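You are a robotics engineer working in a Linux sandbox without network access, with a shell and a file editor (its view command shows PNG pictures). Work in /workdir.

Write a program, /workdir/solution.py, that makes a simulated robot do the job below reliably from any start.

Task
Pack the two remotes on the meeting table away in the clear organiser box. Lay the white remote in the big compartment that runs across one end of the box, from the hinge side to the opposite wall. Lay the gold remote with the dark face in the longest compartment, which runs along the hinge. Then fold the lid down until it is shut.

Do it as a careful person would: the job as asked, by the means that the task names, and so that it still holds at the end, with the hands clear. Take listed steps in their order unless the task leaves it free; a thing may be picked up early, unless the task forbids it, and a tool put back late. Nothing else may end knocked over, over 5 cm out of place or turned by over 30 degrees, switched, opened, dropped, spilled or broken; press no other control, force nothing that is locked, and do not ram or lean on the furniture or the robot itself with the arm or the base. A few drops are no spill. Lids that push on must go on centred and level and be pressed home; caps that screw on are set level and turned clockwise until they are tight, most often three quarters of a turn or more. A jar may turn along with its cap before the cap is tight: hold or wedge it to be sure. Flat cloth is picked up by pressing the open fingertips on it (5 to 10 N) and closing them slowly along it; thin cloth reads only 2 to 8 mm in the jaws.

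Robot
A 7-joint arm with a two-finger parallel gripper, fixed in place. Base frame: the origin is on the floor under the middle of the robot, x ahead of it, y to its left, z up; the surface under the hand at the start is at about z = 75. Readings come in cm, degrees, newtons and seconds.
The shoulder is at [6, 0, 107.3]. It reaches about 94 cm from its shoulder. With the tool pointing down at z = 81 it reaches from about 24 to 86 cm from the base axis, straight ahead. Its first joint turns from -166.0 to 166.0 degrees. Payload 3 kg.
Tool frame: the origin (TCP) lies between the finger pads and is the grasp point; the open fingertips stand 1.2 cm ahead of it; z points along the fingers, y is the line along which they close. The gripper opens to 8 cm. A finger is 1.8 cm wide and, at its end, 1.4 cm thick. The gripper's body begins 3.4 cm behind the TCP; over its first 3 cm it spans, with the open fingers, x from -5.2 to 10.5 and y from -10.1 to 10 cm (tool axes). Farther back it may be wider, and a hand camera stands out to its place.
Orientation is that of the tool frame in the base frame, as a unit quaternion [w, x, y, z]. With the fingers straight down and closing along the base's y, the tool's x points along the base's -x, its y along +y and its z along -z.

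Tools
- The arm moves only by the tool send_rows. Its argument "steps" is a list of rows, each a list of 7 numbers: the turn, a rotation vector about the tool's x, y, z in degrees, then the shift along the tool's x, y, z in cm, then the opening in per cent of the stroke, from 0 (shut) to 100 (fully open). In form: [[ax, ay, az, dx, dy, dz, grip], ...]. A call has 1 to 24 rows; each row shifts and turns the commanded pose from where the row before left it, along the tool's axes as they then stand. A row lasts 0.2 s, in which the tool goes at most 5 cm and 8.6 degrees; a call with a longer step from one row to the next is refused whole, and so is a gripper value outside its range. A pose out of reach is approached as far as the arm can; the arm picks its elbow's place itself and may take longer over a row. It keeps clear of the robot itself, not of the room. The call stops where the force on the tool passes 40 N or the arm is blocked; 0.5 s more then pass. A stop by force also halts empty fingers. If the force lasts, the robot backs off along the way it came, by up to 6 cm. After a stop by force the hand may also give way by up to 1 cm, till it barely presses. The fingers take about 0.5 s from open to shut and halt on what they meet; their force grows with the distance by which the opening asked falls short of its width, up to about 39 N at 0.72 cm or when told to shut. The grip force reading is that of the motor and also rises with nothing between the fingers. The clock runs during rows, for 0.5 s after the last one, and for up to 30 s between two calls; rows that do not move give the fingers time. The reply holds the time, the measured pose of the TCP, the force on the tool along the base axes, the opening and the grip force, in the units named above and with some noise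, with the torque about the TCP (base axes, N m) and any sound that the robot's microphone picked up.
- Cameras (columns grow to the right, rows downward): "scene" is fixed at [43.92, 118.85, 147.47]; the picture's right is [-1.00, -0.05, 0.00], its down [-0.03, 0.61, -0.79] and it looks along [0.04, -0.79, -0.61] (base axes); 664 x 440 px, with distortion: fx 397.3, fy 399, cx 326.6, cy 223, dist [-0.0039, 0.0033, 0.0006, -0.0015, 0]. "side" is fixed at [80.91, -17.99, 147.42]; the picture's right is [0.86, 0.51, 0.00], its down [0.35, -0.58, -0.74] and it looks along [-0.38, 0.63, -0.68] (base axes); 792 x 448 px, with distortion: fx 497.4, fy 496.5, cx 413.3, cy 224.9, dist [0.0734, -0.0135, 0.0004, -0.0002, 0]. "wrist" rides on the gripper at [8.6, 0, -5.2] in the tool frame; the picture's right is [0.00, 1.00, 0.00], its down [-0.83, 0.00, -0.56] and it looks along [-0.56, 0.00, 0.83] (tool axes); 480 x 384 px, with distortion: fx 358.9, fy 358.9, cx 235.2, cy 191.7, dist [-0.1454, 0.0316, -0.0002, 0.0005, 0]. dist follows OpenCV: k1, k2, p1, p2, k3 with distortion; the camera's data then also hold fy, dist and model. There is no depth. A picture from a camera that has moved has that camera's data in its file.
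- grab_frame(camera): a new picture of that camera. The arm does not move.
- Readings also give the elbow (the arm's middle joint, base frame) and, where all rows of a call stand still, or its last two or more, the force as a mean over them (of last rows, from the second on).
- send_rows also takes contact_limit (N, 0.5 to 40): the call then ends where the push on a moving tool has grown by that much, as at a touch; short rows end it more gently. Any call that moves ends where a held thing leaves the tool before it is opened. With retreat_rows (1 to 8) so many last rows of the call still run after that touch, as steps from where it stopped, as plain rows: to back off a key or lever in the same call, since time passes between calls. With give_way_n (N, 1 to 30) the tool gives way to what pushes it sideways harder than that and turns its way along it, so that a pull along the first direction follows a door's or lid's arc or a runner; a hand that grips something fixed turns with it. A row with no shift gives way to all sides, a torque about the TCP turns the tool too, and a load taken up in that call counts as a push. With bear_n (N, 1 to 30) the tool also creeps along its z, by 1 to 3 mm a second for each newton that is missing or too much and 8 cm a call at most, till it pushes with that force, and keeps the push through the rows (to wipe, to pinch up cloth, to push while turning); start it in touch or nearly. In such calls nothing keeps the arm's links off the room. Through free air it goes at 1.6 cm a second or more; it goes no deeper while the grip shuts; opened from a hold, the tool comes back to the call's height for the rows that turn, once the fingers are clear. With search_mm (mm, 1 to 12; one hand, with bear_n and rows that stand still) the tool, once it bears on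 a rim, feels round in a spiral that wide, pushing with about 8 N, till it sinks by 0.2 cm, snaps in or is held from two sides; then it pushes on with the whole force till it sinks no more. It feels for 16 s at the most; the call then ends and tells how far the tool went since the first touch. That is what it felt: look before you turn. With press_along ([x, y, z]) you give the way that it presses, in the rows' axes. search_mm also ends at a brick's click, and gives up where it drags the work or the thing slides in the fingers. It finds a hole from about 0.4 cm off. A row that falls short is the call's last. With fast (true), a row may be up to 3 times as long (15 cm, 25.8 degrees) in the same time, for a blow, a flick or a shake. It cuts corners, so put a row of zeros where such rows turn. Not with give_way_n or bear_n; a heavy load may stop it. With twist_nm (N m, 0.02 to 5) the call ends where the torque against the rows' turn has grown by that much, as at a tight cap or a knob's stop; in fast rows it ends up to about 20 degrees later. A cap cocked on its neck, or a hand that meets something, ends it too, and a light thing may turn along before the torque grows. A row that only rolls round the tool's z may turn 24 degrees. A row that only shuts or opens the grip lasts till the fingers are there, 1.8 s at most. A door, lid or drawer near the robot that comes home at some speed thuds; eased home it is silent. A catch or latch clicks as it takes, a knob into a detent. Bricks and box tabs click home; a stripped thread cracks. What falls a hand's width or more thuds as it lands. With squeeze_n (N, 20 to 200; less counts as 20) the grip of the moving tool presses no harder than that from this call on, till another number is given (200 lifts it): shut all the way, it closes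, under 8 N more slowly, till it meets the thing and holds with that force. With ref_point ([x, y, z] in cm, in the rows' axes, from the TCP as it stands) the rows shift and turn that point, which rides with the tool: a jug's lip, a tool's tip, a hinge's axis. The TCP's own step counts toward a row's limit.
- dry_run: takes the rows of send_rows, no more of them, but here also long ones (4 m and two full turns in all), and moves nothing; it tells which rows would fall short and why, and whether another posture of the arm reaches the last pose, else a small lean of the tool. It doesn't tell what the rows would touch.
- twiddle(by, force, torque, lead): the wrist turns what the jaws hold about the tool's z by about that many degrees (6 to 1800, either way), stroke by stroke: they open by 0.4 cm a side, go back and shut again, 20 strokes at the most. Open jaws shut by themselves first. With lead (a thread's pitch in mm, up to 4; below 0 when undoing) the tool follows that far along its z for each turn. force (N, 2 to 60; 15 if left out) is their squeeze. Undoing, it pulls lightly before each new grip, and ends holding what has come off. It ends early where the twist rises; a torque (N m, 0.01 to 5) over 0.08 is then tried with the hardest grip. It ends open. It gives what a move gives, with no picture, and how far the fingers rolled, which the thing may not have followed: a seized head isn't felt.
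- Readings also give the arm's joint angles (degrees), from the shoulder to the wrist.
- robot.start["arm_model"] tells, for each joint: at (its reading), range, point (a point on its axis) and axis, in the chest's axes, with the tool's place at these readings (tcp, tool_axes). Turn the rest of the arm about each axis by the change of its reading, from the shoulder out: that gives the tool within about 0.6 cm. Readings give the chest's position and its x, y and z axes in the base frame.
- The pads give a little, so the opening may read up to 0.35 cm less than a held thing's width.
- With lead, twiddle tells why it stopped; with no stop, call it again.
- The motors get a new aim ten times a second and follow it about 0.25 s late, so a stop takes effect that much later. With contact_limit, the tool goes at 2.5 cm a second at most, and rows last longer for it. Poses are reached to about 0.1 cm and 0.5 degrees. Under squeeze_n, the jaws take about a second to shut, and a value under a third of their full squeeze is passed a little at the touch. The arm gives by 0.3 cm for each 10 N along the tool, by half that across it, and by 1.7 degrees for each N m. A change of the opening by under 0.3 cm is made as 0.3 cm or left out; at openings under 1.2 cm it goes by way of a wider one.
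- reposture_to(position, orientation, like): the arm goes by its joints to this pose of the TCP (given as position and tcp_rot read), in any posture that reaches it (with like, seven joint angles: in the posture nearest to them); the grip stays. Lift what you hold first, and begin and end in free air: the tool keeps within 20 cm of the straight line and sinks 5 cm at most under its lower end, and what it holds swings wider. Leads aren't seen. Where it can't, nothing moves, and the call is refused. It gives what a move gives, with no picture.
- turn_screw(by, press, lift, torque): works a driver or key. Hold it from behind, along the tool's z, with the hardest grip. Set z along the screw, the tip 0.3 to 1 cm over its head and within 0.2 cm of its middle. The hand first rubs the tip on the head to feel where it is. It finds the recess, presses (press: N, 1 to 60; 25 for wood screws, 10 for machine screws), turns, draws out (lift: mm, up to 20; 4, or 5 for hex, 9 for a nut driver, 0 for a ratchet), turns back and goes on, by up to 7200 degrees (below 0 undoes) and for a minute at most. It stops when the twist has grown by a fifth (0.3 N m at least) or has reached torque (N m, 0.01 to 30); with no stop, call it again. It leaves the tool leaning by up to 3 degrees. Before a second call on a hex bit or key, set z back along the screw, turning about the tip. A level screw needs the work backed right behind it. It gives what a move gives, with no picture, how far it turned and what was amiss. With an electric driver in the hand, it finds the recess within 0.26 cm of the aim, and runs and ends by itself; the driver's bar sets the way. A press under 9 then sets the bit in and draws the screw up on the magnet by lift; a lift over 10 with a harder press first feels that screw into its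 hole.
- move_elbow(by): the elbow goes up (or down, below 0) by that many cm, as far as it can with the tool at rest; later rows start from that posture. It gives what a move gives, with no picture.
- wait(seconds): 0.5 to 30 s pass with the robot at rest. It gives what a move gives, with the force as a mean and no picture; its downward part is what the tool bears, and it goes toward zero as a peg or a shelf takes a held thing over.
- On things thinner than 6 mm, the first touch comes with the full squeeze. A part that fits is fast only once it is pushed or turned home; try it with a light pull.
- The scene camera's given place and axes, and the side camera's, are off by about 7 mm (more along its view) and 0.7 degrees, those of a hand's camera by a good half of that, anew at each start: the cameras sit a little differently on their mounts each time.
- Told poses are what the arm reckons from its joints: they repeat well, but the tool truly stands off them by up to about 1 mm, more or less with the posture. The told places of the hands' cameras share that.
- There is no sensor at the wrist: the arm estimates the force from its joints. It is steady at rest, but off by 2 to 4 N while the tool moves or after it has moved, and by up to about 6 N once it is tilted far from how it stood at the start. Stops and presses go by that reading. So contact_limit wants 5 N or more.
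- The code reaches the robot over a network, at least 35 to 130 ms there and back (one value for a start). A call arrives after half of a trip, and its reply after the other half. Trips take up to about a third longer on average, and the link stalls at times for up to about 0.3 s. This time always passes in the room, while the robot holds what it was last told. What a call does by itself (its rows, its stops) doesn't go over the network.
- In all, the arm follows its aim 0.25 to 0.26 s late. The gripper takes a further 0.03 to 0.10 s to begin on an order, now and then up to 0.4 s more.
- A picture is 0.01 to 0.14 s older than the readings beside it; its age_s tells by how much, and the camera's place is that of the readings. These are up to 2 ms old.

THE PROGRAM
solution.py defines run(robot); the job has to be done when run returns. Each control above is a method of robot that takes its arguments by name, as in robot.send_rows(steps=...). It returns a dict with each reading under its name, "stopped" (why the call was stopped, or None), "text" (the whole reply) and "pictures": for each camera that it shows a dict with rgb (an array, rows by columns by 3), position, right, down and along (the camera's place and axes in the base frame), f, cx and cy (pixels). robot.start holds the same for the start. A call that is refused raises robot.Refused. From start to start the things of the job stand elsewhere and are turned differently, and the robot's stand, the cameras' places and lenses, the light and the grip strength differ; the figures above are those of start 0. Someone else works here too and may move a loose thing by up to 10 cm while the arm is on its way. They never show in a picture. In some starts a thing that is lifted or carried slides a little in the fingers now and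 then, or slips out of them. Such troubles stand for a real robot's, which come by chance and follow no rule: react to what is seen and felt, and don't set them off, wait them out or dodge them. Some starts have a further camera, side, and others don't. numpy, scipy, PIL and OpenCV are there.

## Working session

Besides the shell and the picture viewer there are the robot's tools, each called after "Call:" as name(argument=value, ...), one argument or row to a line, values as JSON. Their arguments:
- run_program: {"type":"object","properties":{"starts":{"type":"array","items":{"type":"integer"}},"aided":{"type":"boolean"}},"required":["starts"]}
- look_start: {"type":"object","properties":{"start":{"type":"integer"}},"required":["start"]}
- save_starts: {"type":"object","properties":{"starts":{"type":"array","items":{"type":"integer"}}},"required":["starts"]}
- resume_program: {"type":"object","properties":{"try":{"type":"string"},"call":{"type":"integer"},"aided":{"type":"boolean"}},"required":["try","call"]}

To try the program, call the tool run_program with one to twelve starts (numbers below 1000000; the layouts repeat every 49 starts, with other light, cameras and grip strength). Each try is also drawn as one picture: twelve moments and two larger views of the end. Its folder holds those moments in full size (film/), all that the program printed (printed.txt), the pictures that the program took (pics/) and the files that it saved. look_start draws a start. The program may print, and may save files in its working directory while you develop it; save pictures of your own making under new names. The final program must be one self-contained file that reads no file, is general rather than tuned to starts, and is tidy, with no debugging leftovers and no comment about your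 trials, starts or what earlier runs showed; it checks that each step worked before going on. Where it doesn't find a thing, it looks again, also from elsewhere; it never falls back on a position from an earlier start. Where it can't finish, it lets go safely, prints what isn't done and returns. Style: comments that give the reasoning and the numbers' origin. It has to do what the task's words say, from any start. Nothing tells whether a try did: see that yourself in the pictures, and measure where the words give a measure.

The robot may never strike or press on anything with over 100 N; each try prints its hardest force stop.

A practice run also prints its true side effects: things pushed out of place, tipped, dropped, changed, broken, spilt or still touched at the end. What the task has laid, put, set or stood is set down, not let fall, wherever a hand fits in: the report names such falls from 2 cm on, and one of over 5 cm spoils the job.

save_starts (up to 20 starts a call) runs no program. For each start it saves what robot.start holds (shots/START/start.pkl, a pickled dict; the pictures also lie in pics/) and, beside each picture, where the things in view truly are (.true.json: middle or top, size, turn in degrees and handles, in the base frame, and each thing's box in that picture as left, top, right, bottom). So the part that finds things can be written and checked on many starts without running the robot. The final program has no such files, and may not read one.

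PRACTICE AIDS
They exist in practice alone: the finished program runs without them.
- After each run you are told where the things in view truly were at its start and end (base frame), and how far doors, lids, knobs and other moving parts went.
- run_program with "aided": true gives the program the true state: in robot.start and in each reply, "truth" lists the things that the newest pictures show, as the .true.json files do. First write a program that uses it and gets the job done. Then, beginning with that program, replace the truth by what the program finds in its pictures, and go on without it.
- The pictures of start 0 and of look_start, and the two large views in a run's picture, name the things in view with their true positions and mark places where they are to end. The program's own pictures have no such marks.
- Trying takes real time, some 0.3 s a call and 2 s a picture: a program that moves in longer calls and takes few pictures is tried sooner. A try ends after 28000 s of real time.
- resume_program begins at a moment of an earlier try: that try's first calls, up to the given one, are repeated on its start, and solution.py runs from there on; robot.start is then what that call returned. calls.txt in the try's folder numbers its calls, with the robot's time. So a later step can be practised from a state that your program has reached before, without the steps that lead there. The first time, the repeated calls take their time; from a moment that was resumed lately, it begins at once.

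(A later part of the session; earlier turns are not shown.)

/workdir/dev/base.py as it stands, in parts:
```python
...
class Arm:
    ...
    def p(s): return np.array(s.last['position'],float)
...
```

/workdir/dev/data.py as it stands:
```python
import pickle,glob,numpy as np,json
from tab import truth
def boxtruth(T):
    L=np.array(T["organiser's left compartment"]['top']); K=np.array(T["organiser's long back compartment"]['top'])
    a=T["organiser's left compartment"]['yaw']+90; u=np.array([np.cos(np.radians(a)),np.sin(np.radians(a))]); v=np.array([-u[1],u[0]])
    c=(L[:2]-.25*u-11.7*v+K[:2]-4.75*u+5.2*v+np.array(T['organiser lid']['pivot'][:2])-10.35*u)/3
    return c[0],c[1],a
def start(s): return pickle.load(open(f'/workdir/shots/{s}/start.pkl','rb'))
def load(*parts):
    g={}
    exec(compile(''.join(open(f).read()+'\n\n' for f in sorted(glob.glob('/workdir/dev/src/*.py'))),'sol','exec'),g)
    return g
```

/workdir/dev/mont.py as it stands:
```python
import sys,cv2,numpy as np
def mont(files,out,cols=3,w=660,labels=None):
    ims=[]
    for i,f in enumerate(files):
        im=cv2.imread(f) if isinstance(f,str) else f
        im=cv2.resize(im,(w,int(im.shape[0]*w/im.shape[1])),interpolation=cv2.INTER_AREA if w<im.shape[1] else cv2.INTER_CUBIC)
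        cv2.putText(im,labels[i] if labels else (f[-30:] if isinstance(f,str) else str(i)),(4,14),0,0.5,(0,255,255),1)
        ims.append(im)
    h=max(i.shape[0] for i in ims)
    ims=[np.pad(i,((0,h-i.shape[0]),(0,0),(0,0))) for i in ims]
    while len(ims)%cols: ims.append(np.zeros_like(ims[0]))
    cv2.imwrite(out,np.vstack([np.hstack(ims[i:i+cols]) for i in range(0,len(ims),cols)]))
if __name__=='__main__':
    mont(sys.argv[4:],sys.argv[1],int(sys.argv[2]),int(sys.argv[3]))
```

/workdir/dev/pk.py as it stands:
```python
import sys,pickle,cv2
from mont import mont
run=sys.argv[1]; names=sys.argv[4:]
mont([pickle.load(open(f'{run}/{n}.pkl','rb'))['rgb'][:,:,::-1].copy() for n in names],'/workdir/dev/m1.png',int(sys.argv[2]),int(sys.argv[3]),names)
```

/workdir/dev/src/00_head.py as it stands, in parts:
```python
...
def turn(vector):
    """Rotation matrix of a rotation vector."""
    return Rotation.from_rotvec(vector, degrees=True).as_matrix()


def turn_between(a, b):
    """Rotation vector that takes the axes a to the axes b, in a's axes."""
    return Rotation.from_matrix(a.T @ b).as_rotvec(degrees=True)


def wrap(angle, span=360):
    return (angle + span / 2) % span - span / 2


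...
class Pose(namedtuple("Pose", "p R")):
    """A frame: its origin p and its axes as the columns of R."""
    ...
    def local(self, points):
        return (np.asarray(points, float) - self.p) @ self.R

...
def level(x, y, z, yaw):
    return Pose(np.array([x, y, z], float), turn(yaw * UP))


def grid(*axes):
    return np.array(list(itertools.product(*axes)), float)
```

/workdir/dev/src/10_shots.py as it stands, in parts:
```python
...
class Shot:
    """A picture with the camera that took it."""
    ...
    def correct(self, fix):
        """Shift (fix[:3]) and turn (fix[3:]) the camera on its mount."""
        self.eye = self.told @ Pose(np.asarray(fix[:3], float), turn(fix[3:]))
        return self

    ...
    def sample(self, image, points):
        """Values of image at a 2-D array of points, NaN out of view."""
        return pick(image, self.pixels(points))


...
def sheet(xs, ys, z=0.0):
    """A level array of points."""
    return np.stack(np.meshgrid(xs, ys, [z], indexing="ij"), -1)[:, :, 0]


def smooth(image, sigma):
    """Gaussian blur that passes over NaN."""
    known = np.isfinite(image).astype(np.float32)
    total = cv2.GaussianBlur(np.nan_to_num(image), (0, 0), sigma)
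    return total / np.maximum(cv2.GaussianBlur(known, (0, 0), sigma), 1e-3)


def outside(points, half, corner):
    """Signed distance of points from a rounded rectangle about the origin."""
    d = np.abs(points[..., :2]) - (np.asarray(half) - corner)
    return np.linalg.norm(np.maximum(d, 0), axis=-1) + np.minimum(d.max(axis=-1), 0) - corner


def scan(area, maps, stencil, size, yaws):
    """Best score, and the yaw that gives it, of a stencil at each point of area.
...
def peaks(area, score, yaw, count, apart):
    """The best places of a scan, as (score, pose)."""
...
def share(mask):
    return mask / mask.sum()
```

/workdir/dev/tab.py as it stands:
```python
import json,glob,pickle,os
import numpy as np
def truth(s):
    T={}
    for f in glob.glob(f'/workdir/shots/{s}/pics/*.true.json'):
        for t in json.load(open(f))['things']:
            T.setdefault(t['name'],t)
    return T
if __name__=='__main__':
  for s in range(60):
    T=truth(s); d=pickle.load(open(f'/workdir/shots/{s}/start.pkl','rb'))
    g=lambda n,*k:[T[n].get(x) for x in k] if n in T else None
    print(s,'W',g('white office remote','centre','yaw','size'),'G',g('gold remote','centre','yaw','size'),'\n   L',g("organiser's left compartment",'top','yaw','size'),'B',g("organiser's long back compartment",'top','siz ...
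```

View /workdir/dev/m1.png

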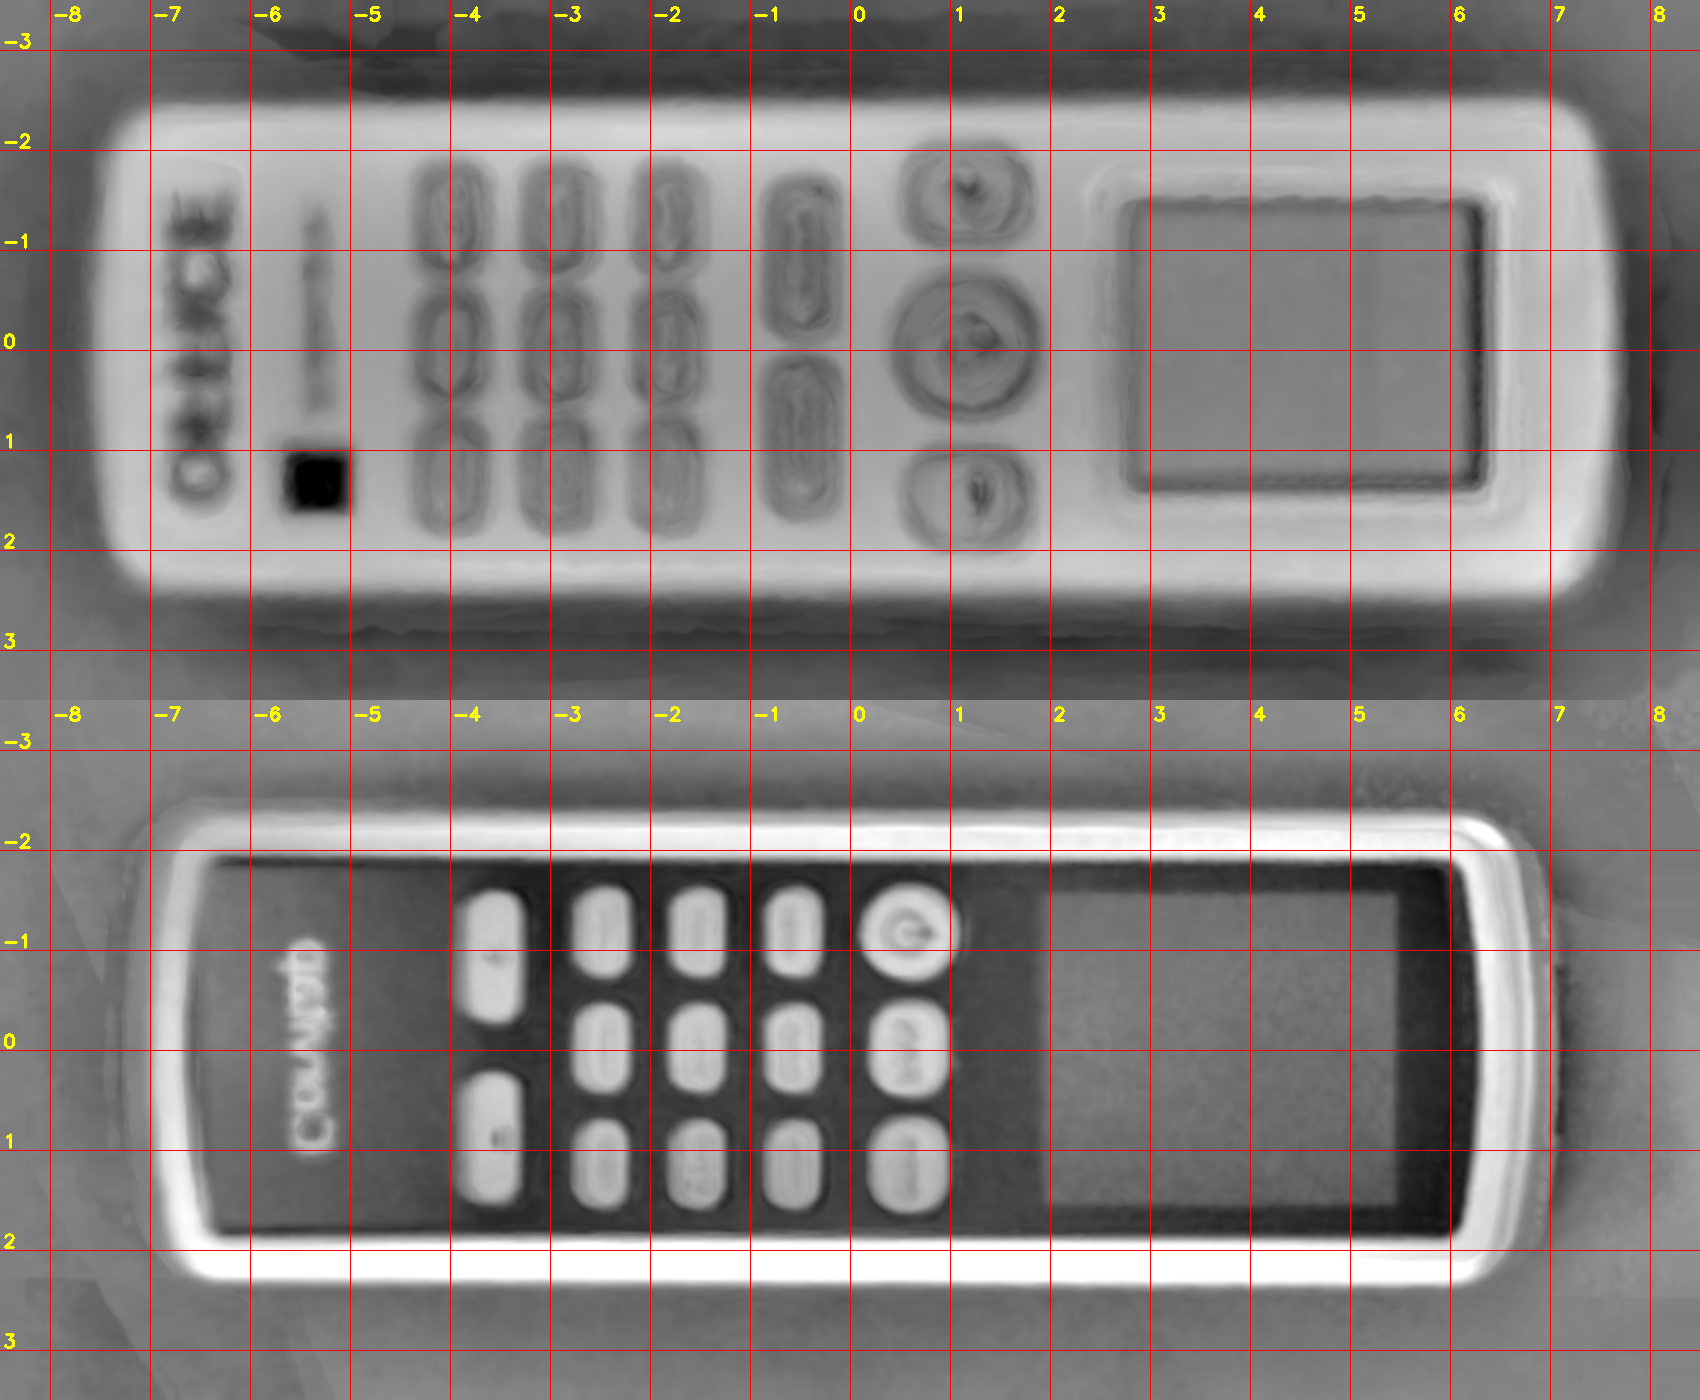

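```bash
cd /workdir/dev; cat > src/30_remotes.py <<'E'
# ---------------------------------------------------------------- the remotes

# A remote's frame lies in the middle of its face: x towards the display, z out of the face.
# face lists what is printed on it, measured in averaged close views, as
# (log brightness against the table, xs, ys, half length, half width, corner radius).
Remote = namedtuple("Remote", "name length width face")
THICK = 1.7
WHITE = Remote("white", 15.0, 4.9, [
    (0.6, [0], [0], 7.5, 2.45, 0.8),
    (0.3, [-6.5], [0], 0.33, 1.5, 0.1),
    (-0.2, [-5.33], [1.33], 0.32, 0.32, 0),
    (0.4, [-4.0, -2.9, -1.8], [-1.27, 0, 1.27], 0.4, 0.6, 0.35),
    (0.4, [-0.5], [-0.88, 0.88], 0.42, 0.85, 0.4),
    (0.4, [1.15], [-1.5, 1.5], 0.68, 0.55, 0.5),
    (0.35, [1.15], [0], 0.78, 0.78, 0.78),
    (0.3, [4.55], [0], 1.85, 1.48, 0)])
GOLD = Remote("gold", 13.7, 4.7, [
    (0.4, [0], [0], 6.85, 2.33, 0.7),
    (-0.5, [-0.05], [0], 6.35, 1.92, 0.4),
    (-0.1, [-5.35], [0], 0.2, 1.08, 0.1),
    (0.1, [-3.55], [-0.9, 0.9], 0.34, 0.67, 0.3),
    (0.1, [-2.43, -1.48, -0.52], [-1.16, 0, 1.16], 0.3, 0.45, 0.28),
    (0.1, [0.65], [-1.16, 0, 1.16], 0.43, 0.48, 0.4),
    (-0.3, [3.75], [0], 1.77, 1.56, 0)])


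def outline(remote, points):
    return outside(points, (remote.length / 2, remote.width / 2), 0.7)


def draw(remote, points, step):
    image = np.zeros(points.shape[:2], np.float32)
    for tone, xs, ys, *half, corner in remote.face:
        for middle in grid(xs, ys, [0]):
            cover = np.clip(0.5 - outside(points - middle, half, corner) / step, 0, 1)
            image += cover * (tone - image)
    return image


def relief(image, step, grain):
    """Details from grain to 0.6 cm, clipped so that glare counts no more than print."""
    detail = np.tanh((smooth(image, grain / step) - smooth(image, 0.6 / step)) / 0.12)
    return np.where(np.isfinite(image), detail, np.nan)


def spot_remote(shot, remote, area, count):
    """Likely poses of a remote lying flat in the level area, as (likeness, pose)."""
    step = area[1, 0, 0] - area[0, 0, 0]

    def stencil(points):
        edge = outline(remote, points)
        look = relief(draw(remote, points, step), step, 0.15) * (edge < 0.6)
        return look / np.abs(look).sum(), share(edge < -0.5) - share((edge > 0.5) & (edge < 2))

    grey = shot.sample(shot.blueness, area)
    maps = [relief(shot.sample(shot.light, area), step, 0.15),
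            np.tanh((grey - np.nanmedian(grey)) / 0.2) * 0.3]
    score, yaw = scan(area, maps, stencil, 10, range(0, 360, 5))
    fits = [fit_remote(shot, remote, end, FLAT, (0.3, 0.15))
            for _, pose in peaks(area, score, yaw, count, 3)
            for end in (pose, pose @ level(0, 0, 0, 180))]
    return sorted(fits, key=lambda fit: -fit[0])


# The ways a remote can be off, as shifts along and turns about its own x, y, z.
FLAT = [0, 1, 5]
GRIPPED = [0, 2, 4]
FREE = [0, 1, 2, 3, 4, 5]


def fit_remote(shot, remote, pose, free, grains, hidden=None):
    """Shift the drawn face onto the picture, coarse to fine: likeness (up to 1) and pose."""
    step = 0.1
    points = sheet(np.arange(-9, 9, step), np.arange(-4, 4, step))
    drawing = draw(remote, points, step)
    light = shot.light if hidden is None else np.where(hidden, np.nan, shot.light)

    def placed(x):
        change = np.zeros(6)
        change[free] = x - 10  # kept off zero, so that the derivatives' relative steps are even
        return pose @ Pose(change[:3], turn(change[3:] * 8))

    def misfit(x):
        seen = relief(shot.sample(light, placed(x)(points)), step, grain)[mask]
        known = np.isfinite(seen)
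        a, b = np.nan_to_num(seen), look * known
        return a / (np.linalg.norm(a) + 1e-6) - b / (np.linalg.norm(b) + 1e-6), known.mean()

    x, mask = np.full(len(free), 10.0), outline(remote, points) < 0.4
    for grain in grains:
        look = relief(drawing, step, grain)[mask]
        x = least_squares(lambda x: misfit(x)[0], x, diff_step=0.003, max_nfev=12, ftol=1e-3,
                          bounds=(5, 15)).x
    error, shown = misfit(x)
    return (1 - error @ error / 2) * min(1, shown / 0.5), placed(x)
E
cat > t6.py <<'E'
import sys,time
from data import *
G=load(); globals().update(G)
cv2.setNumThreads(1)
def job(s):
    d=start(s); TT=truth(s); x,y,a=boxtruth(TT); out=f'{s:2d}'
    area=sheet(np.arange(x-60,x+60,.25),np.arange(y-60,y+60,.25),76.7)
    for cam in('scene','side'):
      for rem,nm in((WHITE,'white office remote'),(GOLD,'gold remote')):
        T=TT[nm]; t=time.time(); r=spot_remote(Shot(d['pictures'][cam]),rem,area,4)
        good=[q for q,p in r if np.hypot(*(p.p[:2]-T['centre'][:2]))<6]; bad=[q for q,p in r if np.hypot(*(p.p[:2]-T['centre'][:2]))>=6]
        ea=wrap(r[0][1].yaw-T['yaw']-90)
        out+=f' | {max(good+[0]):.2f} {max(bad+[0]):.2f} {ea:4.0f} {"BAD" if max(good+[0])<max(bad+[0]) else "   "}'
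    return out+f' {time.time()-t:.1f}s'
from multiprocessing import Pool
with Pool(2) as P:
    for o in P.imap(job,range(60)): print(o)
E
export OMP_NUM_THREADS=1 OPENBLAS_NUM_THREADS=1; time python3 t6.py
```

```text
 0 | 0.93 0.58   -0     | 0.72 0.28    0     | 0.81 0.31   -0     | 0.82 0.38   -0     3.1s
 1 | 0.93 0.40    0     | 0.89 0.40    0     | 0.94 0.44    1     | 0.61 0.35    1     3.1s
 2 | 0.91 0.34    1     | 0.92 0.40    1     | 0.92 0.61    1     | 0.46 0.51   61 BAD 3.3s
 3 | 0.82 0.52   -0     | 0.89 0.36    0     | 0.87 0.48    0     | 0.75 0.17   -0     3.4s
 4 | 0.95 0.52   -0     | 0.84 0.36   -0     | 0.89 0.45    0     | 0.83 0.36    0     3.3s
 5 | 0.71 0.46    0     | 0.83 0.48   -0     | 0.95 0.42    0     | 0.90 0.31   -0     3.2s
 6 | 0.88 0.30    1     | 0.84 0.50    0     | 0.86 0.44    0     | 0.87 0.33   -1     3.1s
 7 | 0.94 0.39    0     | 0.89 0.34    0     | 0.89 0.48    0     | 0.75 0.34    0     3.1s
 8 | 0.87 0.48    0     | 0.52 0.37 -180     | 0.82 0.37   -1     | 0.85 0.36    1     2.8s
 9 | 0.92 0.63   -0     | 0.89 0.32   -0     | 0.88 0.45    0     | 0.83 0.42    0     3.0s
10 | 0.85 0.56    1     | 0.52 0.37    1     | 0.89 0.38    0     | 0.91 0.32    0     3.0s
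11 | 0.92 0.58   -1     | 0.53 0.31   -1     | 0.96 0.54    0     | 0.61 0.34    0     3.2s
12 | 0.88 0.33    1     | 0.92 0.34    1     | 0.89 0.44    0     | 0.85 0.33   -0     2.9s
13 | 0.84 0.33   -0     | 0.90 0.37   -0     | 0.87 0.28   -0     | 0.87 0.56   -1     3.1s
14 | 0.88 0.39    0     | 0.91 0.36    0     | 0.89 0.47    0     | 0.84 0.36    0     3.0s
15 | 0.92 0.43    1     | 0.86 0.00    0     | 0.90 0.47    0     | 0.84 0.58   -0     2.8s
16 | 0.92 0.25   -1     | 0.87 0.42   -0     | 0.86 0.40   -0     | 0.89 0.35   -0     3.0s
17 | 0.87 0.40    0     | 0.93 0.40   -0     | 0.72 0.43   -0     | 0.78 0.37   -1     3.0s
18 | 0.93 0.46    0     | 0.69 0.32   -0     | 0.90 0.44   -0     | 0.91 0.00   -1     3.1s
19 | 0.82 0.29   -0     | 0.82 0.39   -0     | 0.85 0.44   -1     | 0.87 0.36    1     2.9s
20 | 0.92 0.53    1     | 0.90 0.00    1     | 0.86 0.35    0     | 0.80 0.40    0     3.0s
21 | 0.94 0.26    1     | 0.82 0.30   -0     | 0.87 0.48    1     | 0.81 0.37    0     3.1s
22 | 0.91 0.37   -1     | 0.80 0.34   -1     | 0.88 0.28   -0     | 0.89 0.38   -0     2.9s
23 | 0.93 0.46    1     | 0.83 0.32    1     | 0.95 0.43    1     | 0.87 0.31    1     3.0s
24 | 0.93 0.47    0     | 0.84 0.34    1     | 0.93 0.46    0     | 0.80 0.40   -0     2.9s
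25 | 0.80 0.59   -0     | 0.56 0.36 -179     | 0.85 0.39    0     | 0.93 0.43    1     3.2s
26 | 0.93 0.43   -0     | 0.90 0.31   -1     | 0.87 0.37    1     | 0.93 0.47    0     3.2s
27 | 0.94 0.53    0     | 0.90 0.37   -0     | 0.88 0.62    0     | 0.45 0.34 -180     3.1s
28 | 0.95 0.29    1     | 0.92 0.44    1     | 0.85 0.50   -0     | 0.71 0.48   -0     2.9s
29 | 0.94 0.37    1     | 0.86 0.38    1     | 0.86 0.49    1     | 0.82 0.31    0     3.2s
30 | 0.90 0.28    1     | 0.90 0.40    0     | 0.86 0.43    1     | 0.80 0.32   -0     3.3s
31 | 0.89 0.40   -0     | 0.82 0.33    0     | 0.90 0.55   -0     | 0.58 0.35    0     3.4s
32 | 0.91 0.51    1     | 0.87 0.33   -0     | 0.90 0.51   -0     | 0.90 0.35    0     3.4s
33 | 0.84 0.55   -0     | 0.80 0.21   -1     | 0.86 0.49    0     | 0.77 0.22   -0     3.5s
34 | 0.87 0.43   -0     | 0.85 0.31   -0     | 0.94 0.55   -0     | 0.62 0.44   -0     3.4s
35 | 0.86 0.60    0     | 0.80 0.38    0     | 0.87 0.33    1     | 0.90 0.35    1     3.3s
36 | 0.95 0.45   -0     | 0.92 0.34    0     | 0.76 0.48    0     | 0.88 0.28    1     3.4s
37 | 0.86 0.57   -0     | 0.86 0.50    0     | 0.86 0.19   -1     | 0.84 0.52   -0     3.0s
38 | 0.90 0.49    0     | 0.67 0.42    0     | 0.87 0.41    0     | 0.94 0.34    0     3.3s
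39 | 0.91 0.60    0     | 0.47 0.34 -179     | 0.90 0.54    0     | 0.60 0.32    1     3.0s
40 | 0.85 0.49    0     | 0.93 0.49    1     | 0.93 0.52   -0     | 0.90 0.35    0     3.0s
41 | 0.81 0.61    1     | 0.44 0.32 -180     | 0.86 0.40   -0     | 0.94 0.00   -0     2.9s
42 | 0.94 0.42    0     | 0.86 0.35   -1     | 0.90 0.43    1     | 0.82 0.30    0     3.6s
43 | 0.87 0.36    0     | 0.87 0.51    0     | 0.74 0.47    0     | 0.90 0.36   -0     3.4s
44 | 0.86 0.39   -0     | 0.81 0.38    0     | 0.88 0.60   -0     | 0.86 0.36   -1     3.4s
45 | 0.92 0.25   -1     | 0.87 0.45   -0     | 0.90 0.43    0     | 0.54 0.37    1     3.2s
46 | 0.87 0.40    1     | 0.83 0.00   -0     | 0.67 0.60    0     | 0.60 0.40    0     3.0s
47 | 0.91 0.39    0     | 0.91 0.00    0     | 0.94 0.59   -0     | 0.36 0.32  180     3.4s
48 | 0.94 0.53   -0     | 0.86 0.33   -0     | 0.90 0.43   -1     | 0.90 0.34   -1     3.4s
49 | 0.95 0.32   -0     | 0.92 0.00   -0     | 0.90 0.44    0     | 0.72 0.32    0     3.3s
50 | 0.93 0.50    0     | 0.63 0.34    1     | 0.92 0.30   -0     | 0.90 0.35   -0     3.1s
51 | 0.81 0.47   -0     | 0.87 0.28   -0     | 0.91 0.38    0     | 0.92 0.36    0     3.1s
52 | 0.83 0.28   -1     | 0.90 0.37   -1     | 0.86 0.66   -1     | 0.81 0.16   -0     3.7s
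53 | 0.80 0.18   -0     | 0.78 0.57   -0     | 0.89 0.25   -0     | 0.88 0.35   -0     3.3s
54 | 0.91 0.23   -0     | 0.84 0.36   -0     | 0.90 0.46    1     | 0.85 0.32    1     3.3s
55 | 0.96 0.49    0     | 0.85 0.35   -0     | 0.87 0.28    0     | 0.88 0.34   -0     3.2s
56 | 0.92 0.54    1     | 0.56 0.40    0     | 0.82 0.25   -0     | 0.79 0.35    0     3.4s
57 | 0.90 0.51    0     | 0.60 0.37    0     | 0.89 0.39    0     | 0.86 0.50   -0     3.2s
58 | 0.94 0.21    0     | 0.90 0.34    0     | 0.90 0.35    0     | 0.90 0.33   -0     3.3s
59 | 0.95 0.49   -1     | 0.93 0.55   -0     | 0.93 0.31    0     | 0.85 0.47   -0     3.2s
real	6m26.796s
user	12m36.797s
sys	0m5.064s
```

```bash
cd /workdir/dev; cat > t7.py <<'E'
from data import *
G=load(); globals().update(G)
FIX=pickle.load(open('fix.pkl','rb'))
for s in FIX:
    o=f'{s:2d}'
    for rem,nm,n in((WHITE,'white office remote','w0'),(GOLD,'gold remote','g0'),(GOLD,'gold remote','g1')):
        d=pickle.load(open(f'../runs/013_start{s}/{n}.pkl','rb')); T=d['truth'][nm]; sh=Shot(d).correct(FIX[s]); tp=level(*T['centre'][:2],76.7,T['yaw']+90)
        x,y=T['centre'][:2]; area=sheet(np.arange(x-20,x+20,.2),np.arange(y-20,y+20,.2),76.7)
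        q,p=spot_remote(sh,rem,area,2)[0]; q2,p2=fit_remote(sh,rem,p,FREE,(0.1,))
        o+=f' | {q:.2f} {tp.local(p.p)[:2].round(2)} {wrap(p.yaw-tp.yaw):.1f} free {tp.local(p2.p).round(1)} {turn_between(tp.R,p2.R)[:2].round(0)}'
    print(o)
E
python3 t7.py; python3 pk.py ../runs/011_start30 4 450 w0 w1 w2 w3 w4 w5 w6 w7
```

```text
 2 | 0.94 [ 0.05 -0.04] 0.3 free [0.2 0.1 0.5] [ 2. -1.] | 0.83 [ 0.31 -0.02] 0.6 free [ 0.6 -0.1 -0.5] [3. 1.] | 0.81 [0.38 0.05] 0.2 free [ 0.5  0.1 -0.2] [-1.  1.]
 8 | 0.92 [-0.    0.22] -0.0 free [-0.   0.2  0. ] [ 3. -1.] | 0.75 [0.38 0.13] 0.9 free [ 0.8  0.1 -0.9] [2. 0.] | 0.79 [0.42 0.09] 0.9 free [ 0.6  0.1 -0.3] [2. 1.]
15 | 0.95 [0.18 0.14] 0.9 free [0.2 0.1 0. ] [-1. -1.] | 0.95 [-0.01 -0.15] 0.0 free [ 0.  -0.1  0.1] [1. 0.] | 0.78 [ 0.01 -0.05] -0.4 free [ 0. -0.  0.] [ 2. -1.]
16 | 0.51 [12.84  4.38] -145.6 free [13.9  4.3 -1.3] [4. 7.] | 0.70 [-0.14  0.18] -0.1 free [-0.2  0.5 -0.6] [-5.  4.] | 0.93 [-0.22 -0.04] -0.1 free [-0.2 -0.   0. ] [0. 0.]
25 | 0.93 [ 0.09 -0.23] -0.2 free [ 0.3 -0.1  0.5] [ 1. -1.] | 0.87 [-0.1   0.14] 0.1 free [-0.2  0.3 -0.4] [-4.  3.] | 0.90 [-0.16 -0.13] 0.6 free [-0.2 -0.1 -0.1] [-1.  1.]
28 | 0.88 [0.09 0.08] 0.3 free [0.1 0.1 0. ] [ 2. -0.] | 0.81 [0.36 0.05] 0.1 free [ 0.7  0.  -0.8] [1. 0.] | 0.79 [ 0.38 -0.  ] -0.0 free [ 0.7  0.  -0.5] [-0.  0.]
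35 | 0.92 [-0.23 -0.15] 0.5 free [-0.1 -0.2  0.3] [0. 0.] | 0.78 [-0.14  0.19] 0.4 free [-0.3  0.4 -0.5] [-4.  2.] | 0.90 [-0.24 -0.03] 0.8 free [-0.2 -0.   0. ] [-1.  1.]
41 | 0.92 [-0.11 -0.06] 0.1 free [-0.   0.1  0.4] [-0. -1.] | 0.92 [0.42 0.17] -0.2 free [0.4 0.1 0.1] [-1.  1.] | 0.91 [-0.02 -0.06] -0.0 free [-0.1 -0.  -0.1] [-1.  1.]
```

View /workdir/dev/m1.png

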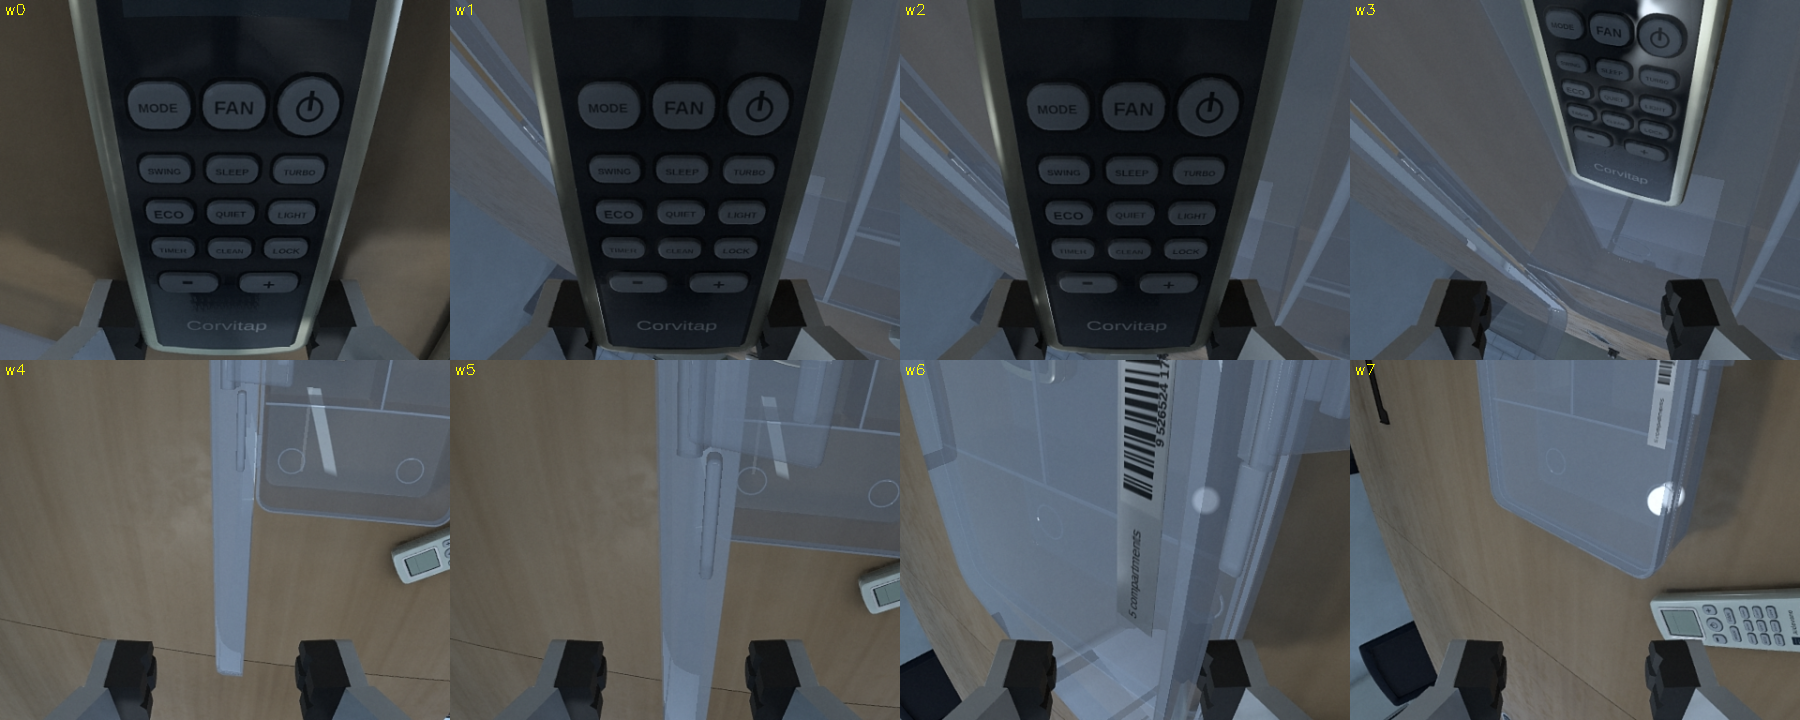

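```bash
cd /workdir/dev; cat > t8.py <<'E'
from data import *
G=load(); globals().update(G)
FIX=pickle.load(open('fix.pkl','rb'))
rows=[]
for n in('g0','g1'):
    ims=[]
    for s in FIX:
        d=pickle.load(open(f'../runs/013_start{s}/{n}.pkl','rb')); T=d['truth']['gold remote']; sh=Shot(d).correct(FIX[s]); tp=level(*T['centre'][:2],76.7,T['yaw']+90)
        pts=sheet(np.arange(-8,8,.03),np.arange(-3.2,3.2,.03))
        im=np.clip(np.nan_to_num(sh.sample(sh.picture['rgb'].astype('f4'),tp(pts)))*1.4,0,255).astype('u1')[...,::-1].copy()
        dr=draw(GOLD,pts,.03); im[np.hypot(*np.gradient(dr))>0.09]=(0,0,255)
        ims.append(im); print(s,n,tp.local(sh.eye.p).round(1),T['centre'],T['size'],T['foot_top_z'],d['age_s'],d['tcp'][0],(sh.told.p-d['tcp'][0])@d['tcp'][1])
    rows.append(np.hstack(ims))
cv2.imwrite('m1.png',np.vstack(rows))
E
python3 t8.py
```

```text
2 g0 [-16.4   2.1  34.4] [37.1, 12.2, 75.9] [4.7, 13.7, 1.8] [75.0, 76.8] 0.092 [ 29.75   9.24 104.88] [ 8.51831951e+00  4.04301789e-04 -4.87327740e+00]
8 g0 [-16.3   0.4  33.5] [30.8, 7.8, 75.9] [4.7, 13.7, 1.8] [75.0, 76.8] 0.044 [ 23.12   5.32 105.02] [ 8.69271636e+00 -7.65633991e-03 -5.12735055e+00]
15 g0 [14.5  7.7 33.1] [57.7, 27.7, 75.9] [4.7, 13.7, 1.8] [75.0, 76.8] 0.039 [ 50.72  24.02 104.92] [ 8.67169673e+00  7.04700464e-03 -5.12442447e+00]
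16 g0 [  8.  -14.2  33.3] [41.0, 40.2, 75.9] [4.7, 13.7, 1.8] [75.0, 76.8] 0.032 [ 35.71  34.17 104.91] [ 8.65940394  0.01972752 -5.14576858]
25 g0 [  9.9 -13.   33.1] [19.7, 27.8, 75.9] [4.7, 13.7, 1.8] [75.0, 76.8] 0.05 [ 16.35  20.67 105.01] [ 8.67198416 -0.010324   -5.10607326]
28 g0 [-16.8   1.3  33.7] [16.4, -30.5, 75.9] [4.7, 13.7, 1.8] [75.0, 76.8] 0.039 [ 13.8  -22.82 104.89] [ 8.60805204 -0.02544167 -5.17221353]
35 g0 [ 10.2 -13.3  33.4] [37.4, 23.5, 75.9] [4.7, 13.7, 1.8] [75.0, 76.8] 0.048 [ 31.16  18.6  104.68] [ 8.61900282  0.02390007 -5.15181707]
41 g0 [ -4.2 -15.9  32.8] [55.1, 13.5, 75.9] [4.7, 13.7, 1.8] [75.0, 76.8] 0.054 [ 47.27  11.36 104.83] [ 8.64938117 -0.02535034 -5.13950023]
2 g1 [-10.5  -0.4  17.5] [37.1, 12.2, 75.9] [4.7, 13.7, 1.8] [75.0, 76.8] 0.104 [35.54 11.18 88.08] [ 8.53031412e+00  5.69353726e-05 -4.87395537e+00]
8 g1 [-10.2  -0.   24.8] [30.8, 7.8, 75.9] [4.7, 13.7, 1.8] [75.0, 76.8] 0.036 [28.94  7.11 96.3 ] [ 8.6691274  -0.02960211 -5.12716821]
15 g1 [10.5 -0.  16.1] [57.7, 27.7, 75.9] [4.7, 13.7, 1.8] [75.0, 76.8] 0.04 [55.74 27.64 88.07] [ 8.67982184  0.02554961 -5.09462854]
16 g1 [10.2 -0.1 16.3] [41.0, 40.2, 75.9] [4.7, 13.7, 1.8] [75.0, 76.8] 0.041 [41.64 38.33 87.94] [ 8.62491030e+00  6.92022084e-03 -5.14001696e+00]
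25 g1 [10.5 -0.1 16. ] [19.7, 27.8, 75.9] [4.7, 13.7, 1.8] [75.0, 76.8] 0.048 [20.68 26.02 87.98] [ 8.67006416  0.03021923 -5.11975334]
28 g1 [-10.7  -0.1  16.8] [16.4, -30.5, 75.9] [4.7, 13.7, 1.8] [75.0, 76.8] 0.026 [ 15.61 -28.71  88.03] [ 8.6837445  -0.0300405  -5.09943909]
35 g1 [10.8 -0.1 16.8] [37.4, 23.5, 75.9] [4.7, 13.7, 1.8] [75.0, 76.8] 0.033 [37.37 21.51 88.07] [ 8.59470797e+00 -8.58474675e-03 -5.15570763e+00]
41 g1 [10.4 -0.3 16. ] [55.1, 13.5, 75.9] [4.7, 13.7, 1.8] [75.0, 76.8] 0.049 [56.15 11.71 88.  ] [ 8.63390584e+00 -4.45315424e-03 -5.13512903e+00]
```

View /workdir/dev/m1.png

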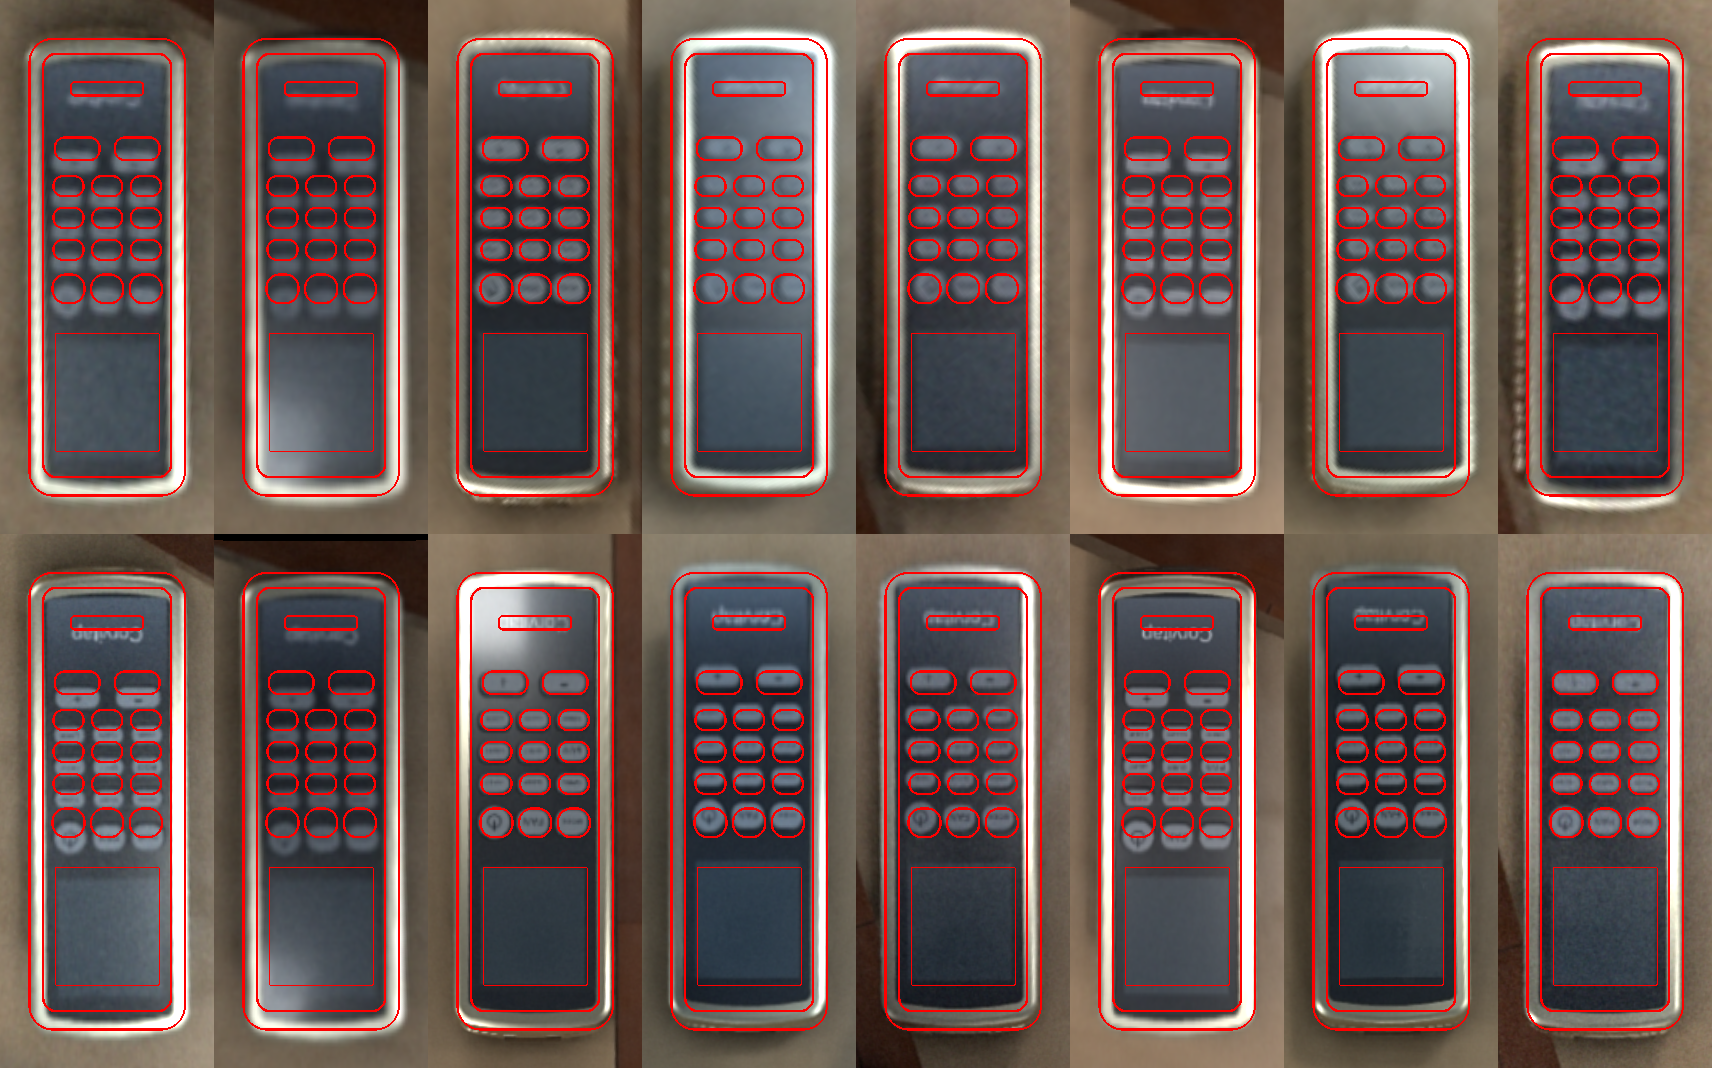

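```bash
cd /workdir/dev; cat ../runs/013_start8/printed.txt | cut -c1-400; tail -8 ../runs/013_start8/calls.txt | cut -c1-600
python3 - <<'E'
s=open('src/30_remotes.py').read()
s=s.replace('''Remote = namedtuple("Remote", "name length width face")''','''# The face is arched: its ends lie lower than its middle by arch.
Remote = namedtuple("Remote", "name length width arch face")''')
s=s.replace('15.0, 4.9, [','15.0, 4.9, 0.0, [').replace('13.7, 4.7, [','13.7, 4.7, 0.4, [')
s=s.replace('''    drawing = draw(remote, points, step)
''','''    points[..., 2] = -remote.arch * (2 * points[..., 0] / remote.length) ** 2
    drawing = draw(remote, points, step)
''')
open('src/30_remotes.py','w').write(s)
E
cat > t9.py <<'E'
from data import *
G=load(); globals().update(G)
FIX=pickle.load(open('fix.pkl','rb'))
def data(nm,ns,SS):
    o=[]
    for s in SS:
        for n in ns:
            d=pickle.load(open(f'../runs/013_start{s}/{n}.pkl','rb')); T=d['truth'][nm]; o.append((Shot(d).correct(FIX[s]),T))
    return o
def ev(rem,D,z):
    Q=[];E=[]
    for sh,T in D:
        tp=level(*T['centre'][:2],z,T['yaw']+90); q,p=fit_remote(sh,rem,tp,FLAT,(.25,.1)); Q.append(q); E.append(tp.local(p.p)[:2])
    return np.mean(Q).round(3),np.min(Q).round(2),np.mean(E,0).round(2),np.std(E,0).round(2)
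D=data('gold remote',('g0','g1'),FIX)
for arch in(0.2,0.4,0.6):
  for dk in(0.1,0.2):
    face=[(t,np.add(xs,d),*r) for (t,xs,*r),d in zip(GOLD.face,(0,0.03,dk*.4,dk*.8,dk,dk,dk*.5))]
    print(arch,dk,[ev(GOLD._replace(arch=arch,face=face),D,z) for z in(76.8,77.0)])
D=data('white office remote',('w0',),(2,8,15,25,28,35,41))
for arch in(0,0.2,0.4): print(arch,[ev(WHITE._replace(arch=arch),D,z) for z in(76.6,76.8,77)])
E
python3 t9.py | sed 's/np.float64//g;s/np.float32//g;s/array//g'
```

```text
{'stopped': None, 'text': 'would fall short: row 2, 3, 4, 5 (row 2: the arm is stretched; short by 6.7 cm and 0.0 degrees; another posture of the arm reaches the last pose)', 'would fall short': 'row 2, 3, 4, 5 (row 2: the arm is stretched; short by 6.7 cm and 0.0 degrees; another posture of the arm reaches the last pose)', 'pictures': {}}
every row is in reach
10 19.3 s send_rows
11 19.4 s grab_frame
12 20.6 s send_rows
13 22.0 s send_rows
14 22.1 s grab_frame
15 23.9 s send_rows
16 24.0 s dry_run
17 24.1 s dry_run
0.2 0.1 [((0.845), (0.71), ([0.04, 0.03]), ([0.23, 0.09])), ((0.815), (0.68), ([0.06, 0.01]), ([0.15, 0.07]))]
0.2 0.2 [((0.842), (0.71), ([-0.02,  0.03]), ([0.23, 0.1 ])), ((0.817), (0.67), ([-0.  ,  0.01]), ([0.15, 0.07]))]
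0.4 0.1 [((0.83), (0.71), ([0.04, 0.04]), ([0.27, 0.1 ])), ((0.814), (0.69), ([0.05, 0.02]), ([0.18, 0.07]))]
0.4 0.2 [((0.828), (0.72), ([-0.03,  0.04]), ([0.27, 0.1 ])), ((0.818), (0.69), ([-0.01,  0.02]), ([0.18, 0.08]))]
0.6 0.1 [((0.795), (0.69), ([0.04, 0.04]), ([0.29, 0.11])), ((0.785), (0.67), ([0.06, 0.03]), ([0.21, 0.08]))]
0.6 0.2 [((0.791), (0.7), ([-0.03,  0.05]), ([0.29, 0.11])), ((0.786), (0.69), ([-0.01,  0.03]), ([0.21, 0.08]))]
0 [((0.898), (0.85), ([-0.01, -0.01]), ([0.16, 0.18])), ((0.912), (0.86), ([ 0.02, -0.  ]), ([0.11, 0.13])), ((0.915), (0.86), ([0.05, 0.01]), ([0.1 , 0.11]))]
0.2 [((0.873), (0.82), ([-0.02, -0.01]), ([0.19, 0.19])), ((0.895), (0.84), ([ 0.01, -0.  ]), ([0.13, 0.14])), ((0.907), (0.85), ([0.04, 0.01]), ([0.09, 0.11]))]
0.4 [((0.834), (0.78), ([-0.03, -0.01]), ([0.22, 0.2 ])), ((0.859), (0.81), ([-0., -0.]), ([0.16, 0.15])), ((0.877), (0.83), ([0.03, 0.01]), ([0.1 , 0.12]))]
```

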